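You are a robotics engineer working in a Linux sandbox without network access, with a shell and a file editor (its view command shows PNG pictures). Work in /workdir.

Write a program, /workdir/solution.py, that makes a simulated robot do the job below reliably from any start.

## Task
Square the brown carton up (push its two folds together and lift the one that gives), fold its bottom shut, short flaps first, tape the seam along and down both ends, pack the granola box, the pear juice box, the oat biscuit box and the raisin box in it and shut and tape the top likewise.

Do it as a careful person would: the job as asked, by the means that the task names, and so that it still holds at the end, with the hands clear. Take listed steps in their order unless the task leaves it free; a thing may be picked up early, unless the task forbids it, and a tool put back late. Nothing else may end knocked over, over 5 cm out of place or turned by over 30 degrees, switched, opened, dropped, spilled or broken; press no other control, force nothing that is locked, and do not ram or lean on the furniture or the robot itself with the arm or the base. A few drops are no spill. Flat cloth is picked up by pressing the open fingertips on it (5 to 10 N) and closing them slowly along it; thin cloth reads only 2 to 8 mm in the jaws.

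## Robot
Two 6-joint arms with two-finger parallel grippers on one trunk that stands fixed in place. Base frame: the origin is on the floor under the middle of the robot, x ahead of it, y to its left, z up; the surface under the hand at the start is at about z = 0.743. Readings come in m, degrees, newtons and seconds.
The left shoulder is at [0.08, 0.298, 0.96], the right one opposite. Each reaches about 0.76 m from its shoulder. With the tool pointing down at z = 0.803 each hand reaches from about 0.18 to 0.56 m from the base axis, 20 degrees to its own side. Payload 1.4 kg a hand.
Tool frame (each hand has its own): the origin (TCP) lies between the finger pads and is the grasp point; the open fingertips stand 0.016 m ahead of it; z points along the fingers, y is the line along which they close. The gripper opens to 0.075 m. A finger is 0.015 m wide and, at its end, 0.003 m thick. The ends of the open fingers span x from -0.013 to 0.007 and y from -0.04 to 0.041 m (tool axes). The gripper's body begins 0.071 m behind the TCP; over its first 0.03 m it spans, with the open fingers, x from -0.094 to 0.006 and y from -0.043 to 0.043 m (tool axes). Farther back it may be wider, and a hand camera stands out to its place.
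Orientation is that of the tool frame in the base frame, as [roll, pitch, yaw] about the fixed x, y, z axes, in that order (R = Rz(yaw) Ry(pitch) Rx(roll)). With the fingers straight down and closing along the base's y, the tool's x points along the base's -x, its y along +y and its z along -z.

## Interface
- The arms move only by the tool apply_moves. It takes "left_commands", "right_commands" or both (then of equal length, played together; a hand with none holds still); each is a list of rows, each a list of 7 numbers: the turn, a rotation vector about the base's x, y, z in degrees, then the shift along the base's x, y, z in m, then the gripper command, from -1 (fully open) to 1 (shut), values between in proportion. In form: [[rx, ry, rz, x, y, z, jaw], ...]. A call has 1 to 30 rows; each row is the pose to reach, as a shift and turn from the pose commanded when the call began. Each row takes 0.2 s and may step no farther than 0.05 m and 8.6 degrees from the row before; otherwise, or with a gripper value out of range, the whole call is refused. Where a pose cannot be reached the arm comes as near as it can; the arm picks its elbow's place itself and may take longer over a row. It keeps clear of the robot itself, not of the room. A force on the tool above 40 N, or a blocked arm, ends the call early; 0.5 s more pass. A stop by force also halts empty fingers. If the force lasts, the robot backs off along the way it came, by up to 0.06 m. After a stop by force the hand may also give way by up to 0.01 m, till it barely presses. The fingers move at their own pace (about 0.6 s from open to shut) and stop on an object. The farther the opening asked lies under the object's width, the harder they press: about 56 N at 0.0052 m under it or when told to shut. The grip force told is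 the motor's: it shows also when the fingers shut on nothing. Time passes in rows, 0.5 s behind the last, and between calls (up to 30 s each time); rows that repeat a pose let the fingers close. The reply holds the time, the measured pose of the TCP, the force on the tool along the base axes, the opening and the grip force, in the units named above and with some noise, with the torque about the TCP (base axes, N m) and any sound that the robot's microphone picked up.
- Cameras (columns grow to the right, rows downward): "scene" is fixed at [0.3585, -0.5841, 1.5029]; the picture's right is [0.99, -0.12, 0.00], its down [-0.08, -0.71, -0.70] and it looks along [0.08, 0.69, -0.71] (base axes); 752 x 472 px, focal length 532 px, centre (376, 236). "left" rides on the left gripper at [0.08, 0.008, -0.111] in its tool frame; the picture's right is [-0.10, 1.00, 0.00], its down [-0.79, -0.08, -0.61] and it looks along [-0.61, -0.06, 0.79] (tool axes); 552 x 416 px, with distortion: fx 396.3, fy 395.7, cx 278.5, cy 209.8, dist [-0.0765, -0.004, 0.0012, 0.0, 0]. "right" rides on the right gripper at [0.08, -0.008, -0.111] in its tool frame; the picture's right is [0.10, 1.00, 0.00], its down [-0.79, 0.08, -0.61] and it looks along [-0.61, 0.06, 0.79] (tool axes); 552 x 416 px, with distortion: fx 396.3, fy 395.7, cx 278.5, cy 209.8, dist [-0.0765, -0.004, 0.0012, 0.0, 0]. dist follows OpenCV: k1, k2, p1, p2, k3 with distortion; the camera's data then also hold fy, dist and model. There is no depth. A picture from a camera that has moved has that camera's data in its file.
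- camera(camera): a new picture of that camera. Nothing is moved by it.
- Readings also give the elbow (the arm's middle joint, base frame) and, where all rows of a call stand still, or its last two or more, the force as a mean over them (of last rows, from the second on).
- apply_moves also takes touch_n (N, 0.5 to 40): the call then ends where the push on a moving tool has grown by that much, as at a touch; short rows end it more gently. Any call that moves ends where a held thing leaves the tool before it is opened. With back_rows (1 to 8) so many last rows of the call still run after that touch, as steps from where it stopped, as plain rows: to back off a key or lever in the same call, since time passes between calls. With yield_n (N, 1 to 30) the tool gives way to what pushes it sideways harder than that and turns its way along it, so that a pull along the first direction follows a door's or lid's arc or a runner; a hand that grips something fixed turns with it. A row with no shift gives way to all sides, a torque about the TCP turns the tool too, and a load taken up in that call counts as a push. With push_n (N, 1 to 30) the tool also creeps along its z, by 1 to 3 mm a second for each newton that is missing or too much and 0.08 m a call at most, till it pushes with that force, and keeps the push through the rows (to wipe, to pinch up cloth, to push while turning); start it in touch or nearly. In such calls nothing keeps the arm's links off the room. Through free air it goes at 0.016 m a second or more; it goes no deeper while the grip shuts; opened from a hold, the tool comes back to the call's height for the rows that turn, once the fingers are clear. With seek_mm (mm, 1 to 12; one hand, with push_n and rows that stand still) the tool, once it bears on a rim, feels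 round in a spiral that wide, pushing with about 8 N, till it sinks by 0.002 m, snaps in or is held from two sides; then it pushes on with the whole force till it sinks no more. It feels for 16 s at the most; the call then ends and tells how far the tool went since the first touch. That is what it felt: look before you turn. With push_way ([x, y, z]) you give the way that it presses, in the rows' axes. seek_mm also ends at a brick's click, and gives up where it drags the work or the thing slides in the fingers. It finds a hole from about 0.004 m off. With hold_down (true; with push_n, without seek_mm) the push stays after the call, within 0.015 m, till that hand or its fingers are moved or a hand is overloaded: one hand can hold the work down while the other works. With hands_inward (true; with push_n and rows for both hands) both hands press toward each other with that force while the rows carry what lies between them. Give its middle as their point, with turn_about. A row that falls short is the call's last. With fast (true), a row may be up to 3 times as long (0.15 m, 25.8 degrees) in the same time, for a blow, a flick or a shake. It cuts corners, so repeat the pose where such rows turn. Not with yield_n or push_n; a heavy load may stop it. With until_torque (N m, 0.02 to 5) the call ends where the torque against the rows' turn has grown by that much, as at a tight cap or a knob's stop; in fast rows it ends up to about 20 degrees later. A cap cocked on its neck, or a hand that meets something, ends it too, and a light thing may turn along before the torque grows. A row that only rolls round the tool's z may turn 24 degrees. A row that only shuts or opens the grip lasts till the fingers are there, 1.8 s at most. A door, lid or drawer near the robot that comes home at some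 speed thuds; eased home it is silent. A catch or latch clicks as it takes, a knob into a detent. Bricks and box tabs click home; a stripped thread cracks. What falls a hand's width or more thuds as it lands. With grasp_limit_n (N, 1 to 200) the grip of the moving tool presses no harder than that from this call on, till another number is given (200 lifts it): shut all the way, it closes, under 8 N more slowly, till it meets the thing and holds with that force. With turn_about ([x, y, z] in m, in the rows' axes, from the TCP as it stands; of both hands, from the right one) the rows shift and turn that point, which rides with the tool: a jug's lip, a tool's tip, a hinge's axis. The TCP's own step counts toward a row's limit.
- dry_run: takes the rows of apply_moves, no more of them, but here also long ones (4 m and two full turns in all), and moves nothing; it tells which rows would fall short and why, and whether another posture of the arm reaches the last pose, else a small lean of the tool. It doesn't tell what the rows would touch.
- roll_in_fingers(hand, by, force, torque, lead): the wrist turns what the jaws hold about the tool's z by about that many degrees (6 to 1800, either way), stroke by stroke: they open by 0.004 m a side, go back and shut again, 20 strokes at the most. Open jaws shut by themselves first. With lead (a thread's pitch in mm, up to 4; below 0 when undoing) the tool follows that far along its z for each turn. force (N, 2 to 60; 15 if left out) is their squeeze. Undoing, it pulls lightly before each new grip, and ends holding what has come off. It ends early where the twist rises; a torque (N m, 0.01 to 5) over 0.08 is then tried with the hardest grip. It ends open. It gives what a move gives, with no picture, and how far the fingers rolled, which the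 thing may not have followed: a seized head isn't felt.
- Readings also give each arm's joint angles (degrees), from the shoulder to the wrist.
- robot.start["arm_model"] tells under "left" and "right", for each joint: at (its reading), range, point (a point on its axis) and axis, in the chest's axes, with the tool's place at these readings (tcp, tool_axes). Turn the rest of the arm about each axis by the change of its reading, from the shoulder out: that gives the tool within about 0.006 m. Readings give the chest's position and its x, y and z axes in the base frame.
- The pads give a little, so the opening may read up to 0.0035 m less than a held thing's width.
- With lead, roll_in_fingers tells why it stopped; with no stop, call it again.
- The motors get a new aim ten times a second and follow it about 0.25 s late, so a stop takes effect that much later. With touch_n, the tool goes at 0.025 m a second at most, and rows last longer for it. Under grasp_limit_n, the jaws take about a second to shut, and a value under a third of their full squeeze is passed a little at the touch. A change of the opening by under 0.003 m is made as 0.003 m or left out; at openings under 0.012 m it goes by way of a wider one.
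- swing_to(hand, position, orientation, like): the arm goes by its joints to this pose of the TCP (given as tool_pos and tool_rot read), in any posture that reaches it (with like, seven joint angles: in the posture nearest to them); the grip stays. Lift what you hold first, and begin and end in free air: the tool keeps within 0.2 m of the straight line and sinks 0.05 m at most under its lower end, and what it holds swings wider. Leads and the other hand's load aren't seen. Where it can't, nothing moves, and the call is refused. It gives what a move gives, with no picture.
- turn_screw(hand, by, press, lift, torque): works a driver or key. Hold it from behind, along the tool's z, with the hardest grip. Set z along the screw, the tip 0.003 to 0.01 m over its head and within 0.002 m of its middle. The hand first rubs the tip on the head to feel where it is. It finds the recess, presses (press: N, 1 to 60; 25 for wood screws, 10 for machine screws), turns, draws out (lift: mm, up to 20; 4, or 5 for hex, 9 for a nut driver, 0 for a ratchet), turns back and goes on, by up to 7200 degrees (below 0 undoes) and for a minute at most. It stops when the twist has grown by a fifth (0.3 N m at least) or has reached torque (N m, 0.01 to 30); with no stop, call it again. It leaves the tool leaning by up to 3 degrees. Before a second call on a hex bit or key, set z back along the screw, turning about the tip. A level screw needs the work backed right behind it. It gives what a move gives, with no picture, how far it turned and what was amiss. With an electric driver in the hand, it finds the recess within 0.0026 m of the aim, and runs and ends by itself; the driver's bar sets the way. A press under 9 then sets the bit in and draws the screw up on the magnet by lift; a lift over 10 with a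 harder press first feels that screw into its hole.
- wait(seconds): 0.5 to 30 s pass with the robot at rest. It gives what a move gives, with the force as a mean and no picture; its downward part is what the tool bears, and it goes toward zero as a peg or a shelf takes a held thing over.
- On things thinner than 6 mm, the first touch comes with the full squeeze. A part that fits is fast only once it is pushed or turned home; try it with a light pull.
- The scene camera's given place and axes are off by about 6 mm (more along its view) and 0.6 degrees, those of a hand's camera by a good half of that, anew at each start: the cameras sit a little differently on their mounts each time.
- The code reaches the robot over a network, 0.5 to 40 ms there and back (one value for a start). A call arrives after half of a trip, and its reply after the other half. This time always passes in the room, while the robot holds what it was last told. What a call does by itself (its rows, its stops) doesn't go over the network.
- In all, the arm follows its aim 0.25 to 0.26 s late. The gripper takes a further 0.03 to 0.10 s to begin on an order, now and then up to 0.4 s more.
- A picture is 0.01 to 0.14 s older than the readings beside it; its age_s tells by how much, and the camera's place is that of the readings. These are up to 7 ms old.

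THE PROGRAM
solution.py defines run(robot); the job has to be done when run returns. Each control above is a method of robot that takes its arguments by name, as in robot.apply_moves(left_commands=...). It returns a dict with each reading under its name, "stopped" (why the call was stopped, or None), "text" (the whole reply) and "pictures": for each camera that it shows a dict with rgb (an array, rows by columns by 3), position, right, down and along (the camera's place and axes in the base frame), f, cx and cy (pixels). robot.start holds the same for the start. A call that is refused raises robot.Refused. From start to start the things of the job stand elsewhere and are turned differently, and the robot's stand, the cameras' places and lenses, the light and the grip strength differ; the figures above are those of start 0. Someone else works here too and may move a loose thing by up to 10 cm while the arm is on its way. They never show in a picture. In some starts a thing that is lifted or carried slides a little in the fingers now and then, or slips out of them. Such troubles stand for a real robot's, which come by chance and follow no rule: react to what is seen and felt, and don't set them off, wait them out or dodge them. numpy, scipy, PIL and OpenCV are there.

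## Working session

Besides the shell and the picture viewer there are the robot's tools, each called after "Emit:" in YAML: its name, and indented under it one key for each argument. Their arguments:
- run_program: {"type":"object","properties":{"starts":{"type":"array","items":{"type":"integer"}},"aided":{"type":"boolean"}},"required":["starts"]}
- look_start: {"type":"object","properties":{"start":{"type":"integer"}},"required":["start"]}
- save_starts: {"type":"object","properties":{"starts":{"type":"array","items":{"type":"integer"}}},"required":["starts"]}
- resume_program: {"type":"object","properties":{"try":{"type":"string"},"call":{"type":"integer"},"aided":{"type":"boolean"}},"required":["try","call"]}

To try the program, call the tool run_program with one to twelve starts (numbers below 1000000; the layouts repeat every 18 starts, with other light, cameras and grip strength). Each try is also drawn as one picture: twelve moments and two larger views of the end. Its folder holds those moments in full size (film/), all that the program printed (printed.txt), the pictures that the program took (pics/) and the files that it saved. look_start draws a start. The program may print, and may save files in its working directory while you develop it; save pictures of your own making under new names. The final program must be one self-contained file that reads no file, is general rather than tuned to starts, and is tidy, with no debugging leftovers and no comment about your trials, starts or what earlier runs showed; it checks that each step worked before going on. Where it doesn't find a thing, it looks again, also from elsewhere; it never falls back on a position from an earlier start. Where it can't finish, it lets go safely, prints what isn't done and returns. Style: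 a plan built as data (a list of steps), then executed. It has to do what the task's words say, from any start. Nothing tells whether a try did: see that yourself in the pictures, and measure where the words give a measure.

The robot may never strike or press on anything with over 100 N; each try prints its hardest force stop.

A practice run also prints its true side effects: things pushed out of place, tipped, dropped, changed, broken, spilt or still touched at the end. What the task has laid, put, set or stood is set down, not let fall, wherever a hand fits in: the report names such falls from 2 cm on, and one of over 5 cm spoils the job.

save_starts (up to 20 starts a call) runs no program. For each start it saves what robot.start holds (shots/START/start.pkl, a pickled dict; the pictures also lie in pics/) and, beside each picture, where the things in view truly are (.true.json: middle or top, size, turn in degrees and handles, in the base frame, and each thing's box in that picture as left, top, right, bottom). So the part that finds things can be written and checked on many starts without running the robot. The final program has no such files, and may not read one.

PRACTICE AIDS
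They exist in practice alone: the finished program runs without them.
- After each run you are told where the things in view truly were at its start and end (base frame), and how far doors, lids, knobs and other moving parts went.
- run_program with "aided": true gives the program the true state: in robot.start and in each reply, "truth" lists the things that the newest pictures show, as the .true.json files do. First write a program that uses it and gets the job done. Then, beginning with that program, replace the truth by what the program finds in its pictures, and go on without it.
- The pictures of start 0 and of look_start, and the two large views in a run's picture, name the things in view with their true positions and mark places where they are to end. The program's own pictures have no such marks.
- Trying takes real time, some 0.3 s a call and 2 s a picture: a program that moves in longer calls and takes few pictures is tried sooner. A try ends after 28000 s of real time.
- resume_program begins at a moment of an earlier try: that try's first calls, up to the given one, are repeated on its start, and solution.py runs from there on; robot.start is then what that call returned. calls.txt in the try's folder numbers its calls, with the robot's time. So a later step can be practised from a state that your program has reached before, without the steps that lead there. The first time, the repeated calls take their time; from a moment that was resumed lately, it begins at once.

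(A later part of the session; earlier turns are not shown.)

View /workdir/v/a.png

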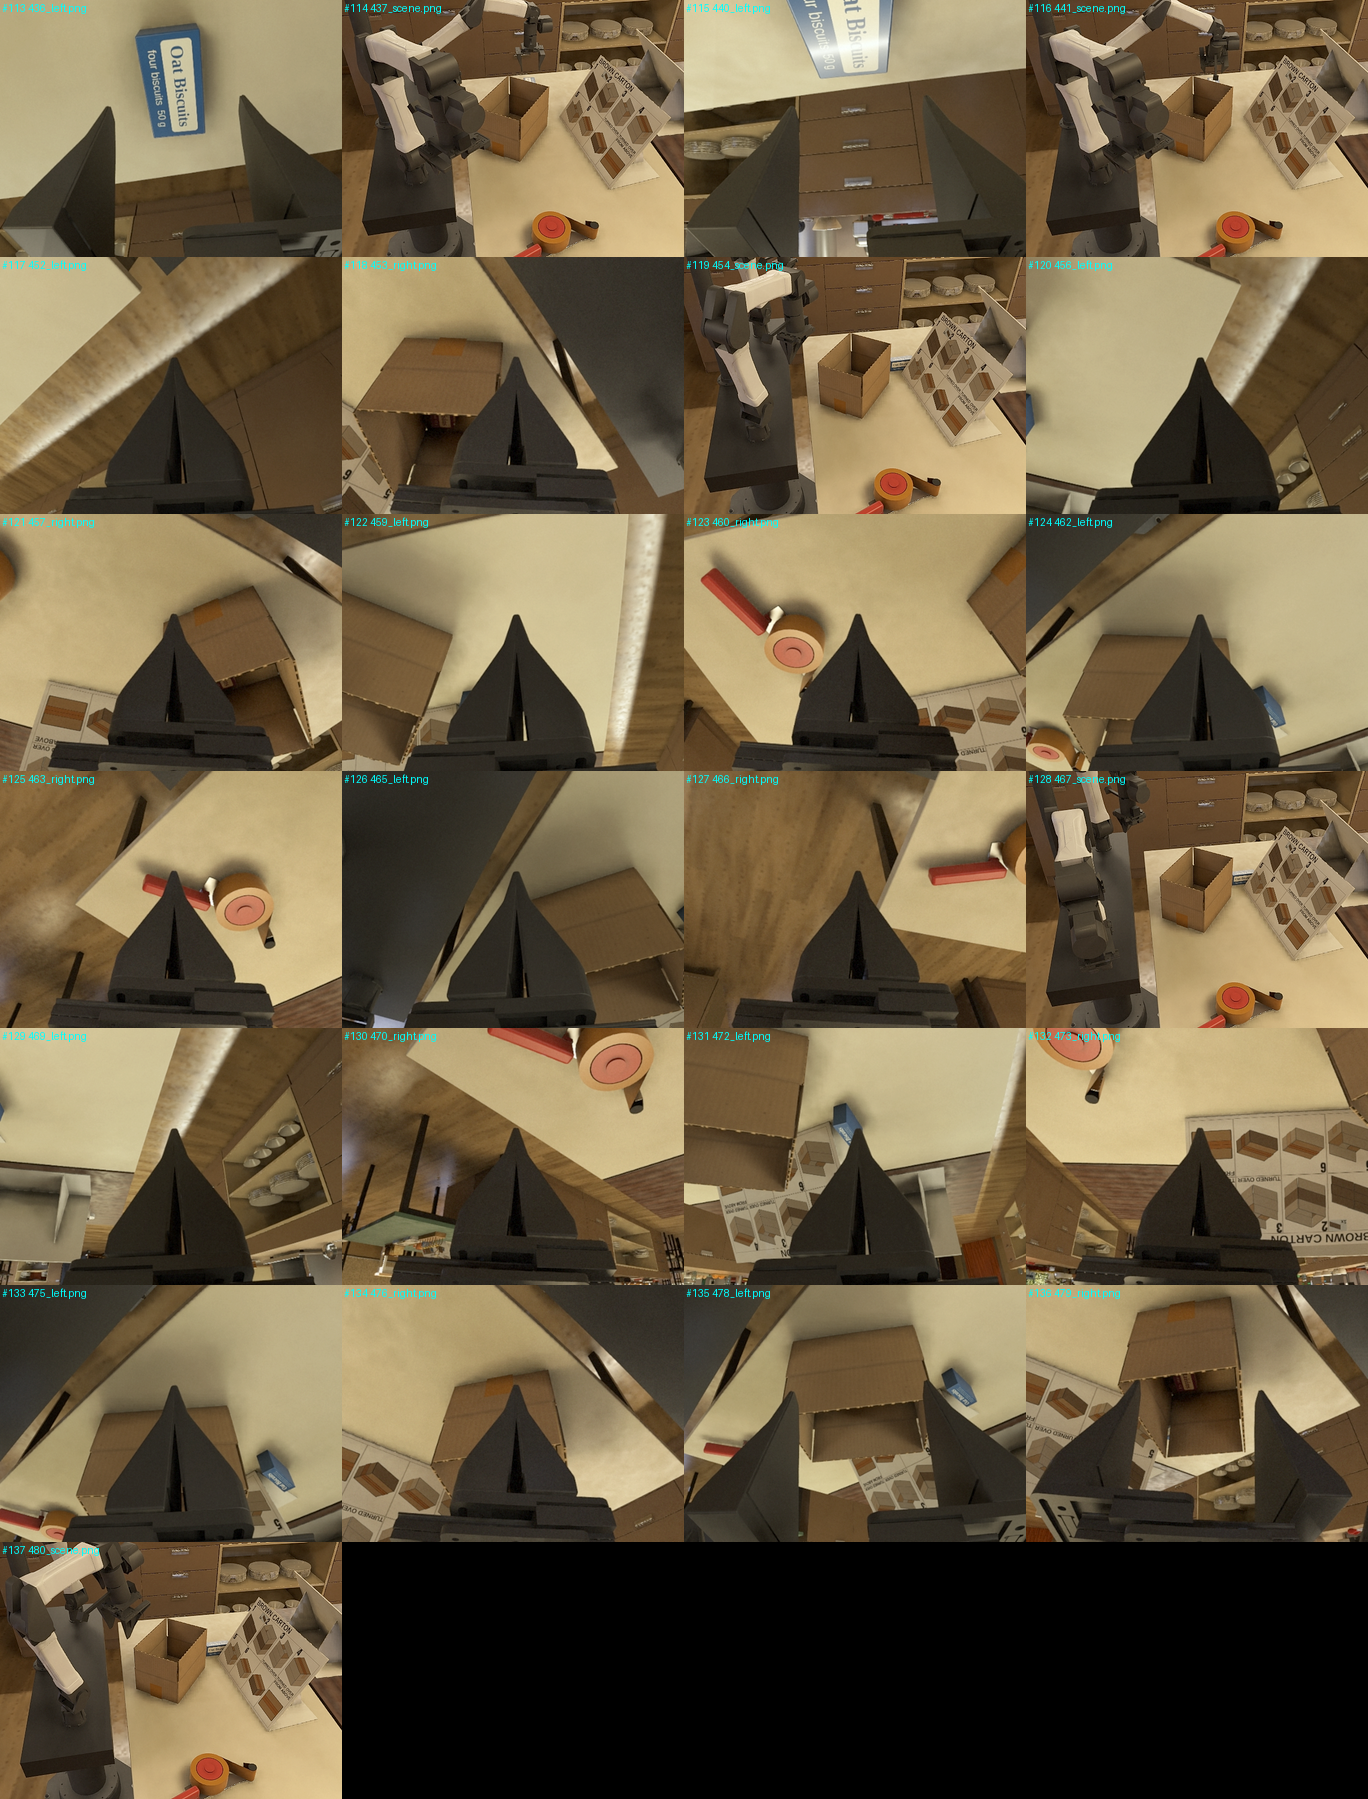

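```bash
cd /workdir && grep -n "SIZE\[\|Thing(\|jaws_for\|load_of\|box_grasps\|in_slot" src/*.py | grep -v "TABLE_SIZE\|HANDLE_SIZE\[" | cut -c1-190; cat ed.py
```

```text
src/d_things.py:56:        size, R = SIZE[self.name], Rz(self.yaw)
src/d_things.py:82:        return np.all(np.abs(local) < SIZE[self.name][:2] / 2 + margin, axis=-1)
src/d_things.py:102:    half = int(np.linalg.norm(SIZE[name][:2]) / 2 / CELL) + 6
src/d_things.py:106:        thing = Thing(name, ZERO, yaw)
src/d_things.py:111:        results.append((score.max(), Thing(name, GRID.reshape(-1, 3)[score.argmax()] + z * UP, yaw)))
src/d_things.py:217:            return [Thing(t.name, t.place + vec(dx, dy, x[0]), t.yaw + turn)
src/d_things.py:239:            guesses = [Thing(known.name, p - 0.02 * UP, yaw) for p in places for yaw in range(0, 180, 30)]
src/d_things.py:252:                    guesses = [Thing(name, place * LEVEL + z * UP, yaw) for yaw in range(0, 180, 30)]
src/e_carton.py:86:            return [replace(Thing(FLAT, self.place, self.yaw - 90).blocks()[0], touchable=True)]
src/f_bench.py:100:        (flat,), fit = self.eyes.fit_things(views, [Thing(FLAT, guess.place, guess.yaw - 90)], doubt[:2])
src/f_bench.py:139:            self.things[name] = Thing(name, thing.place * LEVEL + self.z * UP,
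src/j_handle.py:21:def jaws_for(name):
src/j_handle.py:25:    return SIZE[name][1] - 0.003, FULL_OPENING, 12
src/j_handle.py:28:def load_of(name, grasp):
src/j_handle.py:35:        length, width, height = SIZE[name]
src/j_handle.py:49:    return bench.robot.comfort(hand, [(aim, obstacles), (lifted(aim), obstacles)], jaws_for(thing.name)[1])
src/j_handle.py:68:    bench.robot.travel(bench.obstacles(), jaws_for(name)[1], **poses)
src/j_handle.py:72:        bench.robot.travel(bench.obstacles(), jaws_for(name)[1], **poses)
src/j_handle.py:84:    return abs(bench.robot.opening(hand) - jaws_for(name)[0]) < 0.005
src/j_handle.py:90:    bench.robot.grip(**{hand: opening or jaws_for(name)[1]})
src/j_handle.py:96:    _, opening, squeeze = jaws_for(name)
src/j_handle.py:109:    robot.arms[hand].carry(*load_of(name, grasp))
src/k_tape.py:92:    robot.arms['right'].carry(*load_of(GUN, TAPING))
src/k_tape.py:152:    put_down(bench, 'right', CARRYING[grasp], Thing(GUN, guns.place[best], guns.yaw[best]))
src/k_tape.py:159:        guns = Thing(GUN, vec(x, y, bench.z), yaw)
src/k_tape.py:169:        move_gun(bench, Thing(GUN, home.place + vec(x, y, 0), wrap(home.yaw + turn)), -2 * np.hypot(x, y) - np.abs(turn) / 500)
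src/l_boxes.py:8:def box_grasps(name):
src/l_boxes.py:10:    return Grasp(vec(BOX_OFFSET, 0, max(SIZE[name][2] - 0.008, 0.021)), Ry(180 - BOX_LEAN))
src/l_boxes.py:18:    return ease_of(bench, 'left', box, box_grasps(box.name))
src/l_boxes.py:24:    points = vec(x, y, bench.z + 0.01)[:, None] + turned(Rz(yaw)[..., None, :, :], vec(along, across, 0) * SIZE[box.name])
src/l_boxes.py:33:    spots = SIZE[thing.name] * (UP + np.clip((dip[:, None] - 80) / 200, -0.1, 0.2) * outward @ Rz(thing.yaw))
src/l_boxes.py:97:        goal = Thing(box.name, vec(x[i], y[i], bench.z), heading(reach[i]) + aside[i])
src/l_boxes.py:101:            return both_ways(box)[way], box_grasps(box.name)[best], goal
src/n_pack.py:53:def in_slot(name, slot):
src/n_pack.py:56:    return Thing(name, vec(0.005 + 0.037 * row, end * (SIZE[name][0] / 2 + 0.011), 1.5 * CARD - HEIGHT / 2), 90 * end)
src/n_pack.py:60:    return Thing(packed.name, carton.at(*packed.place), carton.yaw + packed.yaw)
src/n_pack.py:79:    return np.array([bench.robot.comfort('left', [(aim, inside) for aim in way_in(carton, box, box_grasps(box.name), swing)], 0.06)
src/n_pack.py:86:        box = in_slot(BOXES[0], slot)
src/n_pack.py:95:    bench.packed[name] = in_slot(name, SLOTS[len(bench.packed)])
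src/n_pack.py:106:    inside = {box.name: ease_of_packing(bench, carton, in_slot(box.name, slot)) for box in bench.loose_boxes()}
src/n_pack.py:113:        return (ways[way], box_grasps(ways[way].name)[grasp], SWINGS[swing]) if spare.max() > 0.003 else None
src/n_pack.py:122:    way = way_in(carton, in_slot(box.name, slot), grasp, swing)
src/n_pack.py:130:    let_go(bench, box.name, SIZE[box.name][1] + 0.009)
import glob
def sub(f,a,b):
    f=glob.glob('/workdir/src/%s_*'%f)[0] if len(f)==1 else f
    s=open(f).read(); assert s.count(a)==1,(f,s.count(a),a); open(f,'w').write(s.replace(a,b))
def redef(f,head,new):
    """replace the def/class that starts with `head` (incl. its indentation) by new"""
    f=glob.glob('/workdir/src/%s_*'%f)[0] if len(f)==1 else f
    L=open(f).read().split('\n'); I=[i for i,l in enumerate(L) if l.startswith(head)]; assert len(I)==1,(f,head,I); i=I[0]; d=len(head)-len(head.lstrip()); j=i+1
    while j<len(L) and (not L[j].strip() or len(L[j])-len(L[j].lstrip())>d): j+=1
    while not L[j-1].strip(): j-=1
    open(f,'w').write('\n'.join(L[:i]+new.strip('\n').split('\n')+L[j:]))
```

```bash
cd /workdir && cat src/c_view.py
```

```text
# ---------------------------------------------------------------- pictures

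# Outlines of the two fingers in the left hand's picture, shut and fully open.
FINGERS_SHUT = np.array([[(283, 160), (268, 205), (190, 315), (185, 350), (292, 350)],
                         [(283, 160), (298, 205), (378, 315), (392, 350), (288, 350)]])
FINGERS_OPEN = np.array([[(175, 180), (148, 215), (40, 325), (25, 350), (182, 350)],
                         [(387, 160), (420, 200), (530, 290), (552, 350), (405, 350)]])
TO_TONES = np.array([[0.35, 0.45, 0.2], [1, -1, 0], [0, 1, -1]], np.float32)


class View:
    """A picture with its camera. Its tones are logarithms: brightness, red over green, green over blue."""

    def __init__(self, camera, picture, balls, read=None, opening=0.0):
        self.camera, self.balls, self.read = camera, balls, read
        self.given = vec(*picture['position']), unit(np.array([picture[k] for k in ('right', 'down', 'along')], float)).T
        self.place, self.axes = self.given
        self.focal = vec(picture['f'], picture.get('fy', picture['f']))
        self.middle = vec(picture['cx'], picture['cy']) - 0.5
        self.k1, self.k2 = picture.get('dist', (0, 0))[:2]
        smooth = cv2.GaussianBlur(np.asarray(picture['rgb'], np.float32), (0, 0), 0.8)
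        self.tones = np.log(smooth + 10) @ TO_TONES.T
        self.free = np.ones(smooth.shape[:2], np.uint8)
        if camera in SIDE:
            self.free[342:] = 0
            for finger in FINGERS_SHUT + (FINGERS_OPEN - FINGERS_SHUT) * opening / FULL_OPENING:
                outline = np.int32([(278 + (u - 278) * SIDE[camera], v) for u, v in finger])
                cv2.fillPoly(self.free, [outline], 0)
                cv2.polylines(self.free, [outline], True, 0, 26)

    def pose(self, error):
        """The camera's place and axes with an error (turn, shift; in its own axes) taken into account."""
        pivot = vec(0, -0.005, 0.137) * (self.camera in SIDE)
        axes = self.axes @ from_rotvec(error[:3])
        return self.place + self.axes @ (pivot + error[3:]) - axes @ pivot, axes

    def correct(self, error):
        self.place, self.axes = self.pose(error)

    def error_from(self, faults):
        """The error of the given pose that comes of the camera's mount (six values) and its arm's offsets (six more)."""
        if self.camera not in SIDE:
            return faults[:6]
        p, R = forward(self.camera, np.array([self.read, really(self.camera, self.read, faults[6:])]))
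        return faults[:6] + (np.array([to_rotvec(R[1] @ R[0].T), p[1] - p[0]]) @ self.given[1]).ravel()

    def ignore(self, panels):
        for outline in np.int32(np.clip(self.project(panels), -9999, 9999)):
            cv2.fillPoly(self.free, [outline], 0)

    def project(self, points, error=None):
        place, axes = (self.place, self.axes) if error is None else self.pose(error)
        local = (points - place) @ axes
        xy = local[..., :2] / np.maximum(local[..., 2:], 0.01)
        r = np.minimum(np.sum(xy ** 2, axis=-1, keepdims=True), 2.5)
        return self.middle + self.focal * xy * (1 + self.k1 * r + self.k2 * r * r)

    def at_height(self, pixels, z):
        """Where the rays through pixels meet a level plane."""
        xy = seen = (pixels - self.middle) / self.focal
        for _ in range(4):
            r = np.sum(xy ** 2, axis=-1, keepdims=True)
            xy = seen / (1 + self.k1 * r + self.k2 * r * r)
        rays = xy @ self.axes[:, :2].T + self.axes[:, 2]
        return self.place + rays * (z - self.place[2]) / np.minimum(rays[..., 2:], -0.02)

    def shows(self, points):
        """Which points lie in the picture and are not hidden by the robot."""
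        flat = points.reshape(-1, 3)
        u, v = np.rint(np.clip(self.project(flat), -9, 9999)).astype(int).T
        rows, columns = self.free.shape
        shown = (u > 2) & (v > 2) & (u < columns - 3) & (v < rows - 3)
        shown[shown] = self.free[v[shown], u[shown]]
        rays, centres = flat[shown] - self.place, self.balls[:, :3] - self.place
        length = np.linalg.norm(rays, axis=1, keepdims=True)
        along = rays / length @ centres.T
        hit = np.sum(centres ** 2, axis=1) - along ** 2 < (self.balls[:, 3] + 0.012) ** 2
        shown[shown] = ~np.any(hit & (along > 0) & (along < length), axis=1)
        return shown.reshape(points.shape[:-1])


def sample(image, pixels):
    return cv2.remap(image, np.float32(pixels), None, cv2.INTER_LINEAR, borderMode=cv2.BORDER_REPLICATE)


def panel(corner, side, other_side):
    return np.array([corner, corner + side, corner + side + other_side, corner + other_side])


def behind(panels, eye, points, margin=0.004):
    """Which points are hidden from the eye by one of the rectangular panels."""
    corner, a, b = panels[:, 0], panels[:, 1] - panels[:, 0], panels[:, 3] - panels[:, 0]
    normal, rays = np.cross(a, b), points - eye
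    share = np.sum((corner - eye) * normal, axis=1) / (rays @ normal.T + 1e-15)
    hit = eye + rays[:, None] * share[..., None] - corner
    inside = [np.abs(np.sum(hit * side, axis=-1) / np.sum(side * side, axis=-1) - 0.5) < 0.5 for side in (a, b)]
    ahead = (1 - share) * np.linalg.norm(rays, axis=1, keepdims=True) > margin
    return np.any(inside[0] & inside[1] & (share > 0) & ahead, axis=1)


class Edges:
    """Short pieces of the panels' edges that a view shows, each with the steps in tone found across it."""

    def __init__(self, view, panels, error, likeness, reach):
        self.view = view
        starts, ends = panels.reshape(-1, 3), np.roll(panels, -1, axis=1).reshape(-1, 3)
        length = np.linalg.norm(view.project(starts, error) - view.project(ends, error), axis=1)
        count = np.clip(np.rint(length / 20), 1, 9).astype(int) * (length > 7)
        edge = np.repeat(np.arange(len(count)), count)
        share = np.concatenate([(np.arange(n) + 0.5) / max(n, 1) for n in count])
        spread = share[:, None] + np.linspace(-0.4, 0.4, 7) / count[edge, None]
        points = starts[edge, None] + (ends - starts)[edge, None] * spread[..., None]
        moved = copy.copy(view)
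        moved.correct(error)
        probes = points[:, ::3].reshape(-1, 3)
        seen = (moved.shows(probes) & ~behind(panels, moved.place, probes)).reshape(-1, 3).all(axis=1)
        middles = points[:, 3]
        twin = np.triu(np.linalg.norm(middles[:, None] - middles, axis=-1) < 0.003, 1)
        seen &= ~np.any(twin & seen[:, None], axis=0)
        self.edge, self.share = edge[seen], share[seen]
        self.normal, self.found, self.weight = np.zeros((0, 2)), np.zeros((0, 4)), np.zeros((0, 4))
        if seen.any():
            self.search(moved.project(points[seen]), moved.project(panels.mean(axis=1))[self.edge // 4], likeness, reach)

    def search(self, pixels, inner, likeness, reach):
        way = pixels[:, -1] - pixels[:, 0]
        normal = way[:, ::-1] * (1, -1) / np.linalg.norm(way, axis=1, keepdims=True)
        self.normal = normal * np.where(np.sum(normal * (pixels[:, 3] - inner), axis=1) < 0, -1, 1)[:, None]
        offsets = np.arange(-reach - 4, reach + 5)
        grid = (pixels[:, :, None] + self.normal[:, None, None] * offsets[:, None]).reshape(-1, len(offsets), 2)
        tones = sample(self.view.tones, grid).reshape(len(pixels), 7, -1, 3).mean(axis=1)
        free = sample(self.view.free, grid).reshape(len(pixels), 7, -1).min(axis=1)[:, 4:-4]
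        step = np.linalg.norm((tones[:, 4:-2] + tones[:, 5:-1] - tones[:, 2:-4] - tones[:, 1:-5]) * (0.5, 1, 1), axis=-1)
        before, here, after = step[:, :-2], step[:, 1:-1], step[:, 2:]
        weight = (here > before) * (here >= after) * free * here ** 2 / (here ** 2 + 0.16 ** 2)
        weight = weight * (0.15 + 0.85 * likeness(tones[:, 1:-7]))
        exact = offsets[4:-4] + np.clip(0.5 * (after - before) / np.maximum(2 * here - before - after, 1e-6), -0.5, 0.5)
        best = np.argsort(-weight, axis=1)[:, :4]
        self.weight = np.take_along_axis(weight, best, axis=1)
        self.found = np.take_along_axis(exact, best, axis=1) + np.sum(pixels[:, 3] * self.normal, axis=1, keepdims=True)

    def expected(self, panels, error):
        start, end = panels.reshape(-1, 3)[self.edge], np.roll(panels, -1, axis=1).reshape(-1, 3)[self.edge]
        return np.sum(self.view.project(start + (end - start) * self.share[:, None], error) * self.normal, axis=1)


@dataclass
class Fit:
    values: np.ndarray      # the model's parameters
    errors: np.ndarray      # the pose error of each view
    support: float          # the share of the expected edges that were found
    evidence: float         # how many pieces of edge were found


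def agree(slopes, found, weight, trials, blurs):
    """Pull trial solutions toward the nearest steps in tone; gives the best one and how well each piece fits."""
    for blur in blurs:
        miss = found - (trials @ slopes.T)[..., None]
        match = weight * np.exp(-0.5 * (miss / blur) ** 2)
        total = match.sum(axis=-1)
        score = np.log(0.25 + np.minimum(total, 1)).sum(axis=1) - 0.5 * np.sum(trials ** 2, axis=1)
        keep = np.argsort(-score)[:24]
        trust = match[keep] / (0.25 + total[keep, :, None]) / blur ** 2
        normal = (slopes.T * trust.sum(axis=-1)[:, None]) @ slopes + np.eye(slopes.shape[1])
        trials = np.linalg.solve(normal, (np.sum(trust * found, axis=-1) @ slopes)[..., None])[..., 0]
    return trials[0], np.minimum(total[keep[0]], 1)


def fit_model(views, model, start, doubt, view_doubt, likeness):
    """Fit model(values) -> panels to the edges in views, along with the views' own pose errors.

    doubt is the standard deviation of each value; view_doubt maps unit unknowns to the views' errors.
    """
    count = len(start)
    scale = linalg.block_diag(np.diag(doubt), view_doubt)
    origin = np.r_[start, np.zeros(6 * len(views))]
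    nudges = np.r_[np.asarray(doubt) * 0.01 + 1e-9, np.tile(np.repeat([0.01, 1e-4], 3), len(views))]
    unknown, match = np.zeros(scale.shape[1]), np.zeros(1)
    for reach, tries, blurs in ((36, 500, (9, 8, 7, 6, 5, 4, 3, 2.5, 2, 2)), (14, 60, (5, 4, 3, 2, 1.5, 1.5)),
                                (5, 0, (2, 1.5, 1.5))):
        x = origin + scale @ unknown
        panels, errors = model(x[:count]), x[count:].reshape(-1, 6)
        edges = [Edges(view, panels, error, likeness, reach) for view, error in zip(views, errors)]
        now = [e.expected(panels, error) for e, error in zip(edges, errors)]
        if sum(map(len, now)) < 4:
            return Fit(x[:count], errors, 0.0, 0.0)
        nudged = [model(x[:count] + nudge) for nudge in np.diag(nudges[:count])]
        by_value = np.vstack([np.array([e.expected(p, error) - n for p in nudged]).T
                              for e, error, n in zip(edges, errors, now)])
        by_error = linalg.block_diag(*[np.array([e.expected(panels, error + d) - n for d in np.diag(nudges[-6:])]).T
                                       for e, error, n in zip(edges, errors, now)])
        slopes = np.hstack([by_value, by_error]) / nudges @ scale
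        found = np.vstack([e.found for e in edges]) + (slopes @ unknown - np.concatenate(now))[:, None]
        scatter = np.random.default_rng(0).normal(0, reach / 36, (tries, len(unknown)))
        unknown, match = agree(slopes, found, np.vstack([e.weight for e in edges]),
                               np.vstack([unknown, unknown + scatter]), blurs)
    x = origin + scale @ unknown
    return Fit(x[:count], x[count:].reshape(-1, 6), float(match.mean()), float(match.sum()))
```

```bash
cd /workdir && cp -r src old/src_119 && cat src/b_arm.py | sed -n 95,399p
```

```text
@dataclass
class Aim:
    """Where a point of the tool is to be, how the tool is turned and what force it exerts there."""
    p: np.ndarray
    R: np.ndarray
    force: np.ndarray = field(default_factory=ZERO.copy)
    point: np.ndarray = field(default_factory=TIP.copy)

    @property
    def tcp(self):
        return self.p - self.R @ self.point

    def __getitem__(self, index):
        return replace(self, p=self.p[index] if self.p.ndim > 1 else self.p,
                       R=self.R[index] if self.R.ndim > 2 else self.R)

    def shifted(self, by, force=ZERO):
        return replace(self, p=self.p + by, force=force)

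    def toward(self, goal, share):
        start = self.tcp + self.R @ goal.point
        return Aim(start + (goal.p - start) * share, from_rotvec(to_rotvec(goal.R @ self.R.T) * share) @ self.R,
                   self.force + (goal.force - self.force) * share, goal.point)

    def rows_to(self, goal, step, turn):
        shift, angle = norm(goal.p - self.tcp - self.R @ goal.point), norm(to_rotvec(goal.R @ self.R.T))
        return max(1, math.ceil(max(shift / step, angle / turn, norm(goal.force - self.force) / 4) - 1e-6))


class Arm:
    """What is known of one arm: its aim, its last command and what it carries."""

    def __init__(self, hand):
        self.hand = hand
        self.opening = FULL_OPENING
        self.offsets = np.zeros(6)                 # of the joints, from their readings
        self.aim = self.q = self.command = self.drag = self.trim = None
        self.weight = self.weight_at = self.load_balls = None
        self.carry()

    def start_from(self, p, R):
        self.q = really(self.hand, inverse(self.hand, p, R)[0], self.offsets)
        self.command, self.aim = Aim(p, R, point=ZERO), self.aim_at(self.q)
        self.drag, self.trim = np.zeros(6), np.zeros(6)

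    def carry(self, weight=0.0, weight_at=ZERO, balls=()):
        self.weight, self.weight_at, self.load_balls = weight, weight_at, np.reshape(balls, (-1, 5))

    def balls(self, q, opening=None):
        """Centres, radii and leeways of the balls that cover the hand, its load and, last, the arm's links."""
        tool = np.vstack([hand_balls(self.opening if opening is None else opening), self.load_balls])
        shoulder, elbow, wrist, knuckle, R = joint_places(self.hand, q)
        motor = knuckle - 0.068 * (R @ Rz(-q[..., 5]))[..., 0]
        links = [motor, knuckle, *(wrist + (elbow - wrist) * k for k in (0, 0.25, 0.5, 0.75, 1)),
                 *(elbow + (shoulder - elbow) * k for k in (0.3, 0.6))]
        on_tool = knuckle[..., None, :] + (tool[:, :3] + WRIST_TO_TCP) @ np.swapaxes(R, -1, -2)
        return (np.concatenate([on_tool, np.stack(links, axis=-2)], axis=-2),
                np.r_[tool[:, 3], 0.04, 0.04, 0.045, 0.04, 0.04, 0.052, 0.07, 0.045, 0.045], np.r_[tool[:, 4], np.zeros(9)])

    def joints(self, aim):
        """Joint angles for an aim, and how many degrees they stay inside their range."""
        q, stretch = inverse(self.hand, aim.tcp, aim.R)
        read = q - misreading(self.hand, q, self.offsets)
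        return q, np.minimum(np.minimum(read - Q_MIN, Q_MAX - read).min(axis=-1), 600 * stretch)

    def aim_at(self, q):
        return Aim(*forward(self.hand, q), point=ZERO)

    def solve(self, aim):
        """Joint angles for an aim; at the end of the arm's reach the tool may lean a little."""
        def miss(angles):
            got = self.aim_at(angles)
            return np.r_[(got.p + got.R @ aim.point - aim.p) / 0.004, to_rotvec(got.R @ aim.R.T) / 15]

        q, slack = self.joints(aim)
        if slack < 2:
            error = misreading(self.hand, q, self.offsets) * (1, 1, 0, 1, 1, 1)
            low, high = Q_MIN + error + vec(2, 2, 12, 2, 2, 2), Q_MAX + error - 2
            q = optimize.least_squares(miss, np.clip(q, low + 0.01, high - 0.01), bounds=(low, high), max_nfev=20).x
            if norm(miss(q)) > 1:
                raise Failed(f'the {self.hand} hand cannot reach {aim.p.round(3)}')
        return q

    def commands(self, path, joints):
        """Poses to command so that the soft, sticky joints follow a path of aims."""
        result = []
        read = joints - misreading(self.hand, np.array(joints), self.offsets)
        for aim, q, motors, ahead in zip(path, joints, read, joints[1:] + joints[-1:]):
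            self.drag = np.clip(self.drag + 6 * (q - self.q), -friction(q), friction(q))
            self.aim, self.q = aim, q
            lean = lean_for(self.hand, q, aim.force, aim.point) + lean_for(self.hand, q, self.weight * UP, self.weight_at)
            lead = (ahead - q) * (0, 0, 0, 0.6, 0.6, 0.6)
            target = np.clip(motors + self.drag + self.trim + lean + lead, Q_MIN + 1, Q_MAX - 1)
            result.append(Aim(*forward(self.hand, target), point=ZERO))
        return result


class Robot:
    """Moves both arms along lines, with forces, and round obstacles."""

    def __init__(self, api):
        self.api = api
        self.reply = api.start
        self.heard = ''
        self.daring = 0.0                          # how much of the usual room to spare is done without
        self.random = np.random.default_rng(0)
        self.arms = {hand: Arm(hand) for hand in SIDE}
        for hand, arm in self.arms.items():
            arm.start_from(*self.reading(hand))

    def reading(self, hand):
        R = Rotation.from_euler('xyz', self.reply[hand + '_tool_rot'], degrees=True).as_matrix()
        return vec(*self.reply[hand + '_tool_pos']), R

    def posture(self, hand):
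        """The joint angles that an arm has got to."""
        return really(hand, inverse(hand, *self.reading(hand))[0], self.arms[hand].offsets)

    def place(self, hand):
        """Where the aimed point of a tool has got to."""
        p, R = forward(hand, self.posture(hand))
        return p + R @ self.aim(hand).point

    def aim(self, hand):
        return self.arms[hand].aim

    def opening(self, hand):
        return self.reply[hand + '_opening']

    def picture(self, camera):
        return self.api.camera(camera=camera)['pictures'][camera]

    def play(self, paths, rest=1, **options):
        """Follow one aim a row with each hand in paths."""
        count = max(map(len, paths.values())) + rest
        paths = {hand: path + path[-1:] * (count - len(path)) for hand, path in paths.items()}
        joints = {hand: [self.arms[hand].solve(aim) for aim in path] for hand, path in paths.items()}
        ahead = {hand: self.arms[hand].commands(paths[hand], joints[hand]) for hand in paths}
        for _ in range(count + 2):
            marks, rows = {hand: [self.arms[hand].command] + ahead[hand] for hand in paths}, {hand: [] for hand in paths}
            for i in range(max(map(len, ahead.values()))):
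                parts = max(m[i].rows_to(m[i + 1], 0.048, 8.4) for m in marks.values())
                for hand, m in marks.items():
                    rows[hand] += [m[i].toward(m[i + 1], (k + 1) / parts) for k in range(parts)]
            played = self.send({hand: rows[hand][:30] for hand in paths}, options)
            ahead = {hand: rows[hand][played:] for hand in paths}
            if not any(ahead.values()):
                return
        self.halt('they do not get on')

    def send(self, rows, options):
        """One call to the robot; gives how many rows were played.

        It does no harm where a call ends because a row falls a little short or a flap slips from between the jaws.
        """
        call = {}
        for hand, poses in rows.items():
            origin, jaw = self.arms[hand].command, 1 - 2 * self.arms[hand].opening / FULL_OPENING
            call[hand + '_commands'] = [np.r_[to_rotvec(pose.R @ origin.R.T), pose.p - origin.p, jaw].tolist() for pose in poses]
        self.reply = self.api.apply_moves(**call, **options)
        text, stopped = self.reply['text'], self.reply['stopped']
        self.heard += ''.join(line for line in text.splitlines() if 'heard' in line)
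        slipped = re.search(r'row (\d+) \((\w+) hand\): the held thing left', stopped or '')
        short = re.search(r'out of reach.*?row (\d+).*?short by ([\d.]+) m', text)
        if stopped and (not slipped or self.arms[slipped[2]].weight) or short and float(short[2]) > 0.035:
            self.halt(stopped or 'a pose is out of reach')
        played = int((slipped or short)[1]) if slipped or short else max(map(len, rows.values()))
        for hand, arm in self.arms.items():
            if slipped or f'{hand} hand out of reach' in text:
                arm.command = Aim(*self.stay(hand), point=ZERO)
            elif hand in rows:
                arm.command = rows[hand][played - 1]
        return played

    def halt(self, why):
        for hand, arm in self.arms.items():
            arm.start_from(*self.stay(hand))
        raise Failed(f'the arms have stopped: {why}')

    def stay(self, hand):
        """Make a hand's measured pose the commanded one, and give it."""
        pose = self.reading(hand)
        with contextlib.suppress(self.api.Refused):
            self.reply = self.api.swing_to(hand=hand, position=self.reply[hand + '_tool_pos'],
                                           orientation=self.reply[hand + '_tool_rot'])
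        return pose

    def move(self, step=0.035, turn=7.0, rest=1, touch=None, **routes):
        """Go on straight lines through one aim or a list of aims per hand; the hands keep in step."""
        routes = {hand: [self.aim(hand)] + (r if isinstance(r, list) else [r]) for hand, r in routes.items()}
        legs = max(map(len, routes.values()))
        routes = {hand: r + r[-1:] * (legs - len(r)) for hand, r in routes.items()}
        paths = {hand: [] for hand in routes}
        for i in range(legs - 1):
            count = max(r[i].rows_to(r[i + 1], step, turn) for r in routes.values())
            for hand, r in routes.items():
                paths[hand] += [r[i].toward(r[i + 1], (k + 1) / count) for k in range(count)]
        self.play(paths, rest, **{'touch_n': touch} if touch else {})

    def follow(self, stages, **pace):
        """Move through a list of stages, each with one aim per hand."""
        self.move(**pace, **{hand: [stage[hand] for stage in stages] for hand in stages[0]})

    def grip(self, limit=200, **openings):
        for hand, opening in openings.items():
            self.arms[hand].opening = opening
        self.play({hand: [self.aim(hand)] for hand in openings}, rest=3, grasp_limit_n=limit)

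    def wait(self, seconds):
        self.reply = self.api.wait(seconds=seconds)

    def stiffen(self, *hands, gain=0.6):
        """From now on, make up for part of what the joints miss of their aim."""
        for hand in hands:
            arm, most = self.arms[hand], vec(2, 2, 2, 6, 6, 3)
            miss = arm.q - self.posture(hand)
            arm.trim = np.clip(arm.trim + gain * miss * (miss * arm.drag > 0), -most, most)
            arm.drag = np.clip(arm.drag + 4 * miss, -friction(arm.q), friction(arm.q))

    def relax(self, *hands):
        for hand in hands:
            self.arms[hand].trim = np.zeros(6)

    def settle(self, *hands):
        """Bring tools that hang in free air right to their aims."""
        self.stiffen(*hands, gain=0.9)
        self.play({hand: [self.aim(hand)] for hand in hands})

    def apart(self, left, right):
        """The least distance between the arms, for joint angles of both."""
        (a, a_radii, _), (b, b_radii, _) = self.arms['left'].balls(left), self.arms['right'].balls(right)
        return np.min(norm(a[..., None, :] - b[..., None, :, :]) - b_radii - a_radii[:, None], axis=(-1, -2))

    def room(self, hand, q, obstacles, other=None, opening=None, touching=False):
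        """An arm's least distance from the obstacles, the robot's body and the other arm at angles `other`."""
        centres, radii, leeway = self.arms[hand].balls(q, opening)
        foot = Block(ARM_BASE[hand] - 0.03 * UP, np.eye(3), vec(0.13, 0.13, 0.16))
        trunk = replace(TRUNK, centre=TRUNK.centre + 0.65 * np.maximum(truing(self.arms[hand].offsets) * EX, 0))
        gaps = [block.distance(centres) - radii + leeway * (touching and block.touchable) for block in [trunk, MAST, *obstacles]]
        gap = np.minimum(np.min(gaps, axis=(0, -1)), (foot.distance(centres) - radii)[..., :-6].min(axis=-1))
        return gap if other is None else np.minimum(gap, self.apart(**{hand: q, OTHER[hand]: other}) - 0.01)

    def comfort(self, hand, stages, opening=None):
        """How much room and reach candidates have to spare; a stage is (aims, obstacles[, the other arm's angles])."""
        solved = [self.arms[hand].joints(stage[0]) for stage in stages]
        spare = np.atleast_1d(0.002 * np.min(np.broadcast_arrays(*[slack for _, slack in solved]), axis=0))
        for (q, _), (_, *around) in zip(solved, stages):
            fit = spare > -self.daring
            q = np.broadcast_to(q, (len(spare), 6))[fit]
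            spare[fit] = np.minimum(spare[fit], self.room(hand, q, *around, opening=opening, touching=True))
        return spare + self.daring

    def route(self, hand, goal, obstacles, other, clearance=0.025):
        """Joint angles that lead to the goal with room to spare, by way of up to two corners."""
        start = self.arms[hand].q
        at_start, at_goal = self.room(hand, np.array([start, goal]), obstacles, other) - 0.003

        def clear(a, b):
            q = np.linspace(a, b, int(norm((b - a) * SWEEP) / 0.015) + 2)
            needed = np.minimum(at_start + 0.1 * norm((q - start) * SWEEP), at_goal + 0.1 * norm((q - goal) * SWEEP))
            return np.all(self.room(hand, q, obstacles, other) >= np.minimum(needed, clearance))

        if clear(start, goal):
            return [start, goal]
        scatter = self.random.normal(0, (0.6, 0.6, 0.7, 1, 1, 1), (1200, 6)) * np.linspace(8, 70, 1200)[:, None]
        corners = np.clip(start + (goal - start) * self.random.uniform(size=(1200, 1)) + scatter,
                          Q_MIN + (50, 30, 18, 4, 4, 4), Q_MAX - (80, 20, 14, 4, 4, 4))
        from_start, from_goal = [], [goal]
        for q in corners[self.room(hand, corners, obstacles, other) > clearance]:
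            if clear(start, q):
                from_start.append(q)
                for corner in from_goal[:8]:
                    if clear(q, corner):
                        return [start, q, corner, goal]
            elif clear(q, goal):
                from_goal.append(q)
                for corner in from_start[:8]:
                    if clear(corner, q):
                        return [start, corner, q, goal]
        if clearance < np.clip(min(at_start, at_goal), 0, 0.01):
            raise Failed(f'the {hand} arm finds no free way')
        return self.route(hand, goal, obstacles, other, clearance - 0.01)

    def travel(self, obstacles, opening=None, pace=1.0, **goals):
        """Go to aims through free air: both hands at once where they stay apart, else one after the other."""
        ends, ways = {hand: arm.q for hand, arm in self.arms.items()}, {}
        solved = {hand: self.arms[hand].solve(goal) for hand, goal in goals.items()}
        for hand in sorted(goals, key=lambda hand: self.apart(**{**ends, hand: solved[hand]}) < 0.02):
            arm = self.arms[hand]
            final = arm.opening if opening is None else opening
            arm.opening, ends[hand] = max(arm.opening, final), solved[hand]
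            corners = self.route(hand, ends[hand], obstacles, ends[OTHER[hand]])
            arm.opening = final
            counts = np.ceil(np.max(np.abs(np.diff(corners, axis=0)) / (5, 6, 7, 7, 7, 8), axis=1) / pace).astype(int)
            ways[hand] = np.vstack([np.linspace(a, b, n, endpoint=False) for a, b, n in zip(corners, corners[1:], counts)]
                                   + [ends[hand]])
        self.relax(*goals)
        rows = np.arange(max(map(len, ways.values())))
        at_once = len(ways) < 2 or self.apart(**{h: q[np.minimum(rows, len(q) - 1)] for h, q in ways.items()}).min() > 0.04
        paths = {hand: [self.arms[hand].aim_at(q) for q in way[1:-1]] + [goals[hand]] for hand, way in ways.items()}
        for group in [paths] if at_once else [{hand: path} for hand, path in paths.items()]:
            self.play(group)
```

```bash
cd /workdir && cat src/e_carton.py src/m_station.py; cat dev/fake.py | cut -c1-240; ls dev
```

```text
# ---------------------------------------------------------------- the carton

WALLS = {'near': 180, 'far': 0, 'left': 90, 'right': -90}       # where each wall faces, in the carton's axes
LONG_FLAPS = ('near', 'far')
FOLDED_FLAT = -88.0


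@dataclass
class Carton:
    """The carton's own x runs across it, y along its seam and z toward the end that is being closed."""
    place: np.ndarray             # on the table, under the middle of its body
    yaw: float = 0.0              # 0 with the seam running from the robot's right to its left
    tip: float = -90.0            # 0 with that end up, -90 with it toward the robot, -180 with it down
    skew: float = FOLDED_FLAT     # 0 when it is square
    based: bool = False           # whether the other end is taped shut
    flaps: dict = field(default_factory=lambda: dict.fromkeys(WALLS, 0.0))     # 0 open, 90 shut

    @property
    def flat(self):
        return bool(self.skew < -80)

    @property
    def shears(self):
        return not (self.tip or self.based or min(self.flaps[name] for name in SIDE) > 70)

    @property
    def R(self):
        return Rz(self.yaw) @ Ry(self.tip)

    @property
    def centre(self):
        below = HEIGHT / 2 + (CARD / 2 if self.based and self.tip >= -90 else FLAP)
        across = WIDTH / 2 * cos(self.skew) + CARD / 2
        return self.place + UP * (below * abs(cos(self.tip)) + across * abs(sin(self.tip)))

    def at(self, x, y, z):
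        return self.centre + turned(self.R, vec(x, y, z))

    def moved(self, by):
        return replace(self, place=self.place + by)

    def folded(self, **angles):
        return replace(self, flaps={**self.flaps, **angles})

    def shut(self):
        return self.folded(**dict.fromkeys(WALLS, 90.0))

    def sprung(self):
        """With the long flaps as they stand when nothing holds them down."""
        return self.folded(**{name: min(self.flaps[name], 55.0) for name in LONG_FLAPS})

    def toward(self, goal, shift, turn):
        return replace(self, place=self.place + (goal.place - self.place) * shift,
                       yaw=self.yaw + (goal.yaw - self.yaw) * turn, tip=self.tip + (goal.tip - self.tip) * turn)

    def wall(self, name):
        """In the carton's axes: a wall's middle, its normal, half its breadth, and the way to its upper crease."""
        if name in LONG_FLAPS:
            side = cos(WALLS[name])
            return side * WIDTH / 2 * Rz(self.skew)[:, 0], side * EX, LENGTH / 2 * EY, HEIGHT / 2 * UP
        along, out, _ = Rz(self.skew).T
        return SIDE[name] * LENGTH / 2 * EY, SIDE[name] * out, WIDTH / 2 * along, (HEIGHT / 2 - CARD) * UP

    def on_flap(self, name, angle, radius, along=0.0):
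        """A point on the outside of a flap that stands at an angle, and the flap's normal."""
        middle, out, half, up = self.wall(name)
        normal = out * cos(angle) + UP * sin(angle)
        local = middle + up + unit(half) * along + (UP * cos(angle) - out * sin(angle)) * radius + normal * CARD / 2
        return self.centre + self.R @ local, self.R @ normal

    def panels(self):
        """For each wall: itself, its flap at the end being closed, and its other flap."""
        parts = []
        for name, angle in self.flaps.items():
            middle, out, half, up = self.wall(name)
            crease = half - 0.003 * unit(half)
            parts += [panel(middle - half - up, 2 * half, 2 * up),
                      panel(middle - crease + up, 2 * crease, FLAP * (UP * cos(angle) - out * sin(angle))),
                      panel(middle - crease - up, 2 * crease, -FLAP * (out if self.based else UP))]
        return self.centre + np.array(parts) @ self.R.T

    def blocks(self, solid=True):
        if self.flat:
            return [replace(Thing(FLAT, self.place, self.yaw - 90).blocks()[0], touchable=True)]
        blocks = [Block(self.centre, self.R, vec(WIDTH * cos(self.skew), LENGTH, HEIGHT), True)] if solid else []
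        for a, b, c, d in self.panels():
            x, y = unit(b - a), unit(d - a)
            blocks.append(Block((a + c) / 2, np.array([x, y, np.cross(x, y)]).T, vec(norm(b - a), norm(d - a), CARD), True))
        return blocks

    def half_extent(self):
        """Half the size of its footprint, across and along the seam."""
        across = HEIGHT / 2 + FLAP if self.tip == -90 else WIDTH / 2
        return vec(across, LENGTH / 2 + WIDTH / 2 * abs(sin(self.skew)), 0)

    def footprint(self):
        return Block(self.place, Rz(self.yaw), 2 * self.half_extent() + UP)

    def outline(self):
        x, y = combinations(np.linspace(-1, 1, 7), np.linspace(-1, 1, 11))
        return self.place + turned(Rz(self.yaw), vec(x, y, 0) * self.half_extent())

    def fitted(self, views, doubt, view_doubt):
        """The carton moved and folded to where its edges are seen; doubt is for place, yaw, skew and flaps."""
        def changed(x):
            return replace(self, place=self.place + x[:3], yaw=self.yaw + x[3], skew=self.skew + x[4],
                           flaps={name: angle + by for (name, angle), by in zip(self.flaps.items(), x[5:])})

        place, yaw, skew, flaps = doubt
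        fit = fit_model(views, lambda x: changed(x).panels(), np.zeros(9), [place, place, 0.002, yaw, skew] + [flaps] * 4,
                        view_doubt, lambda tones: looks_like('card', tones))
        return changed(fit.values), fit


# ---------------------------------------------------------------- making room for a piece of work

SEARCHED = (-5, 4.1), (-5, 6.1), (-3, 3.1)         # how many steps in x, y and yaw a station may lie from the usual one


def choose_station(bench, usual, room_for, stuck, step=1.0):
    """Where a piece of work is best done, and a test for whether a box hinders it there.

    usual is the (x, y, yaw) that suits the arms; room_for(bench, carton) gives the room that the work has to spare;
    stuck names the boxes for which there is no other place.
    """
    carton, bare = bench.carton, bench.imagined(*(bench.things[name] for name in stuck))

    def hinders(station, spare, box, *others):
        gaps = [distance_to(box.blocks(), carton.toward(station, k, k).outline() + 0.02 * UP).min() for k in np.linspace(0, 1, 5)]
        return (min(gaps) < min(0.02, gaps[0] - 0.002)
                or room_for(bench.imagined(box, *others), station) < min(0.8 * spare, 0.012))

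    options = [(0.08 + math.hypot(x, y) + (abs(turn) + turn ** 2 / 10) / 400,
                replace(carton, place=vec(usual[0] + x, usual[1] + y, bench.z), yaw=usual[2] + turn))
               for x, y, turn in vec(*combinations(*(np.arange(*span, step) for span in SEARCHED))) * (0.03, 0.04, 10)]
    least, best = math.inf, None
    for cost, station in [(0.0, carton)] + sorted(options, key=lambda option: option[0]):
        if cost > least or (free := bare.free_round(station) + 0.01 * (station is carton)) < 0.012:
            continue
        spare = room_for(bare, station)
        cost += 2500 * max(0.0, 0.018 - spare) ** 2 + 10 * max(0.0, 0.02 - free)
        if spare > 0 and cost < least:
            test = functools.partial(hinders, station, spare)
            cost += 100 * max(0.0, HOLDABLE - two_tip_hold(bare, [station], 90)[0]) * (station is not carton)
            cost += sum(0.4 if box.name in stuck else 0.07 for box in filter(test, bench.loose_boxes()))
            if cost < least:
                least, best = cost, (station, test)
    if least > 0.7 and step == 1:
        return choose_station(bench, usual, room_for, stuck, 0.5)
    if best is None:
        raise Cramped('there is no place on the table for this work')
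    return best


def clear_station(bench, usual, room_for, stuck=()):
    """Choose where to do a piece of work, and clear away the boxes that hinder it there.

    Boxes on the right go at once, while the carton is flat: later it would shut them off from the left hand.
    """
    def harmless(box):
        return box.name in stuck or not hinders(box, *staying)

    def also_on_the_left(box):
        return box.place[1] > 0.07 and not hinders(box, *staying)

    (station, hinders), staying = choose_station(bench, usual, room_for, stuck), []
    for name in [box.name for box in sorted(bench.loose_boxes(), key=hinders)]:
        wishes = [also_on_the_left] * bench.carton.flat + [harmless]
        if not any(suits(bench.things[name]) or move_box(bench, name, suits) for suits in wishes):
            return clear_station(bench, usual, room_for, (*stuck, name))
        staying.append(bench.things[name])
    return station


def bring_carton(bench, usual, room_for):
    """Bring the carton to where a piece of work can be done."""
    station = clear_station(bench, usual, room_for)
    for shifts in itertools.count():
        near = miss_between(bench.carton, station) < 0.03
        if room_for(bench, bench.carton) > (0.0 if near or shifts > 3 else 0.012) and (near or shifts):
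            return
        if shifts > 4:
            raise Cramped('the carton does not get to where there is room')
        (carry_by_flap if bench.carton.shears else shift_carton)(bench, station)
class Fake:
    Refused=KeyError; offsets=[[0]*6]*2
    def __init__(s,n,L=None):
        s.n=n; s.L=L; s.d=pickle.load(open(f'shots/{n if n<108 else n%18}/start.pkl','rb')); s.d['text']='time_s\nheard: rip'
        if L: s.d=dict(pickle.loads(L[2])[0]['robot']['reply'],pictures=s.d['pictures'],text='time_s\nheard: rip')
        s.start=dict(s.d)
    def prepare(s,B):
        s.B=B
        def survey():
            th,tab,_=pickle.load(open('dev/maps.pkl','rb'))[s.n]; B.table=S.Block(**tab); B.things={k:S.Thing(k,*v) for k,v in th.items()}
            f=B.things.pop(S.FLAT); B.z=f.place[2]; B.carton=B.last_seen=S.Carton(f.place,S.wrap(f.yaw+90)); B.gun_home=B.things.get(S.GUN)
            for a,o in zip(B.robot.arms.values(),s.offsets): a.offsets=S.vec(*o); a.start_from(a.command.p,a.command.R)
            B.look()
        B.survey=survey; S.check_tape=lambda b: b.look(); S.Roller.sight=lambda r: r.bench.robot.move(right=r.at(*S.IN_SIGHT))
        B.spot=lambda *a: True; B.view=lambda *a: None
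    def apply_moves(s,**k):
        for h in S.SIDE:
            if h+'_commands' in k:
                a=s.B.robot.arms[h]; p,R=S.forward(h,a.q-S.misreading(h,a.q,a.offsets)); s.d[h+'_tool_pos']=p; s.d[h+'_tool_rot']=S.Rotation.from_matrix(R).as_euler('xyz',degrees=True); p=S.forward(h,a.q)[0]
                w=[0.0217 if n==S.GUN else S.SIZE[n][1]-0.003 for n,t in s.B.things.items() if t.blocks()[0].distance(p)<0.005]
                s.d[h+'_opening']=a.opening or (s.d[h+'_opening'] if a.weight else w[0] if w else 0.0027); n=len(k[h+'_commands'])
        s.d['time_s']=round(s.d['time_s']+0.2*n+0.5,1)
        return dict(s.d)
    def camera(s,**k): return dict(s.d)
    wait=swing_to=camera
X.pkl
all.py
base0.py
cal.pkl
cal.py
cal1.py
cal2.py
cal3.py
calX.pkl
draw.py
dups.py
e1.py
e10.py
e11.py
e2.py
e3.py
e4.py
e5.py
e6.py
e7.py
e8.py
e9.py
f1.py
f2.py
f3.py
f4.py
f5.py
f6.py
fake.py
g1.py
g2.py
h1.py
h2.py
h3.py
h4.py
h5.py
h6.py
harness.py
j1.py
j2.py
j3.py
maps.pkl
maps_old.pkl
ov.py
p.py
probe.py
q1.py
r1.py
s1.py
s2.py
s3.py
seam.py
slip.py
spots.py
st.py
sv.py
tc.py
tools.py
vt.py
x1.py
```

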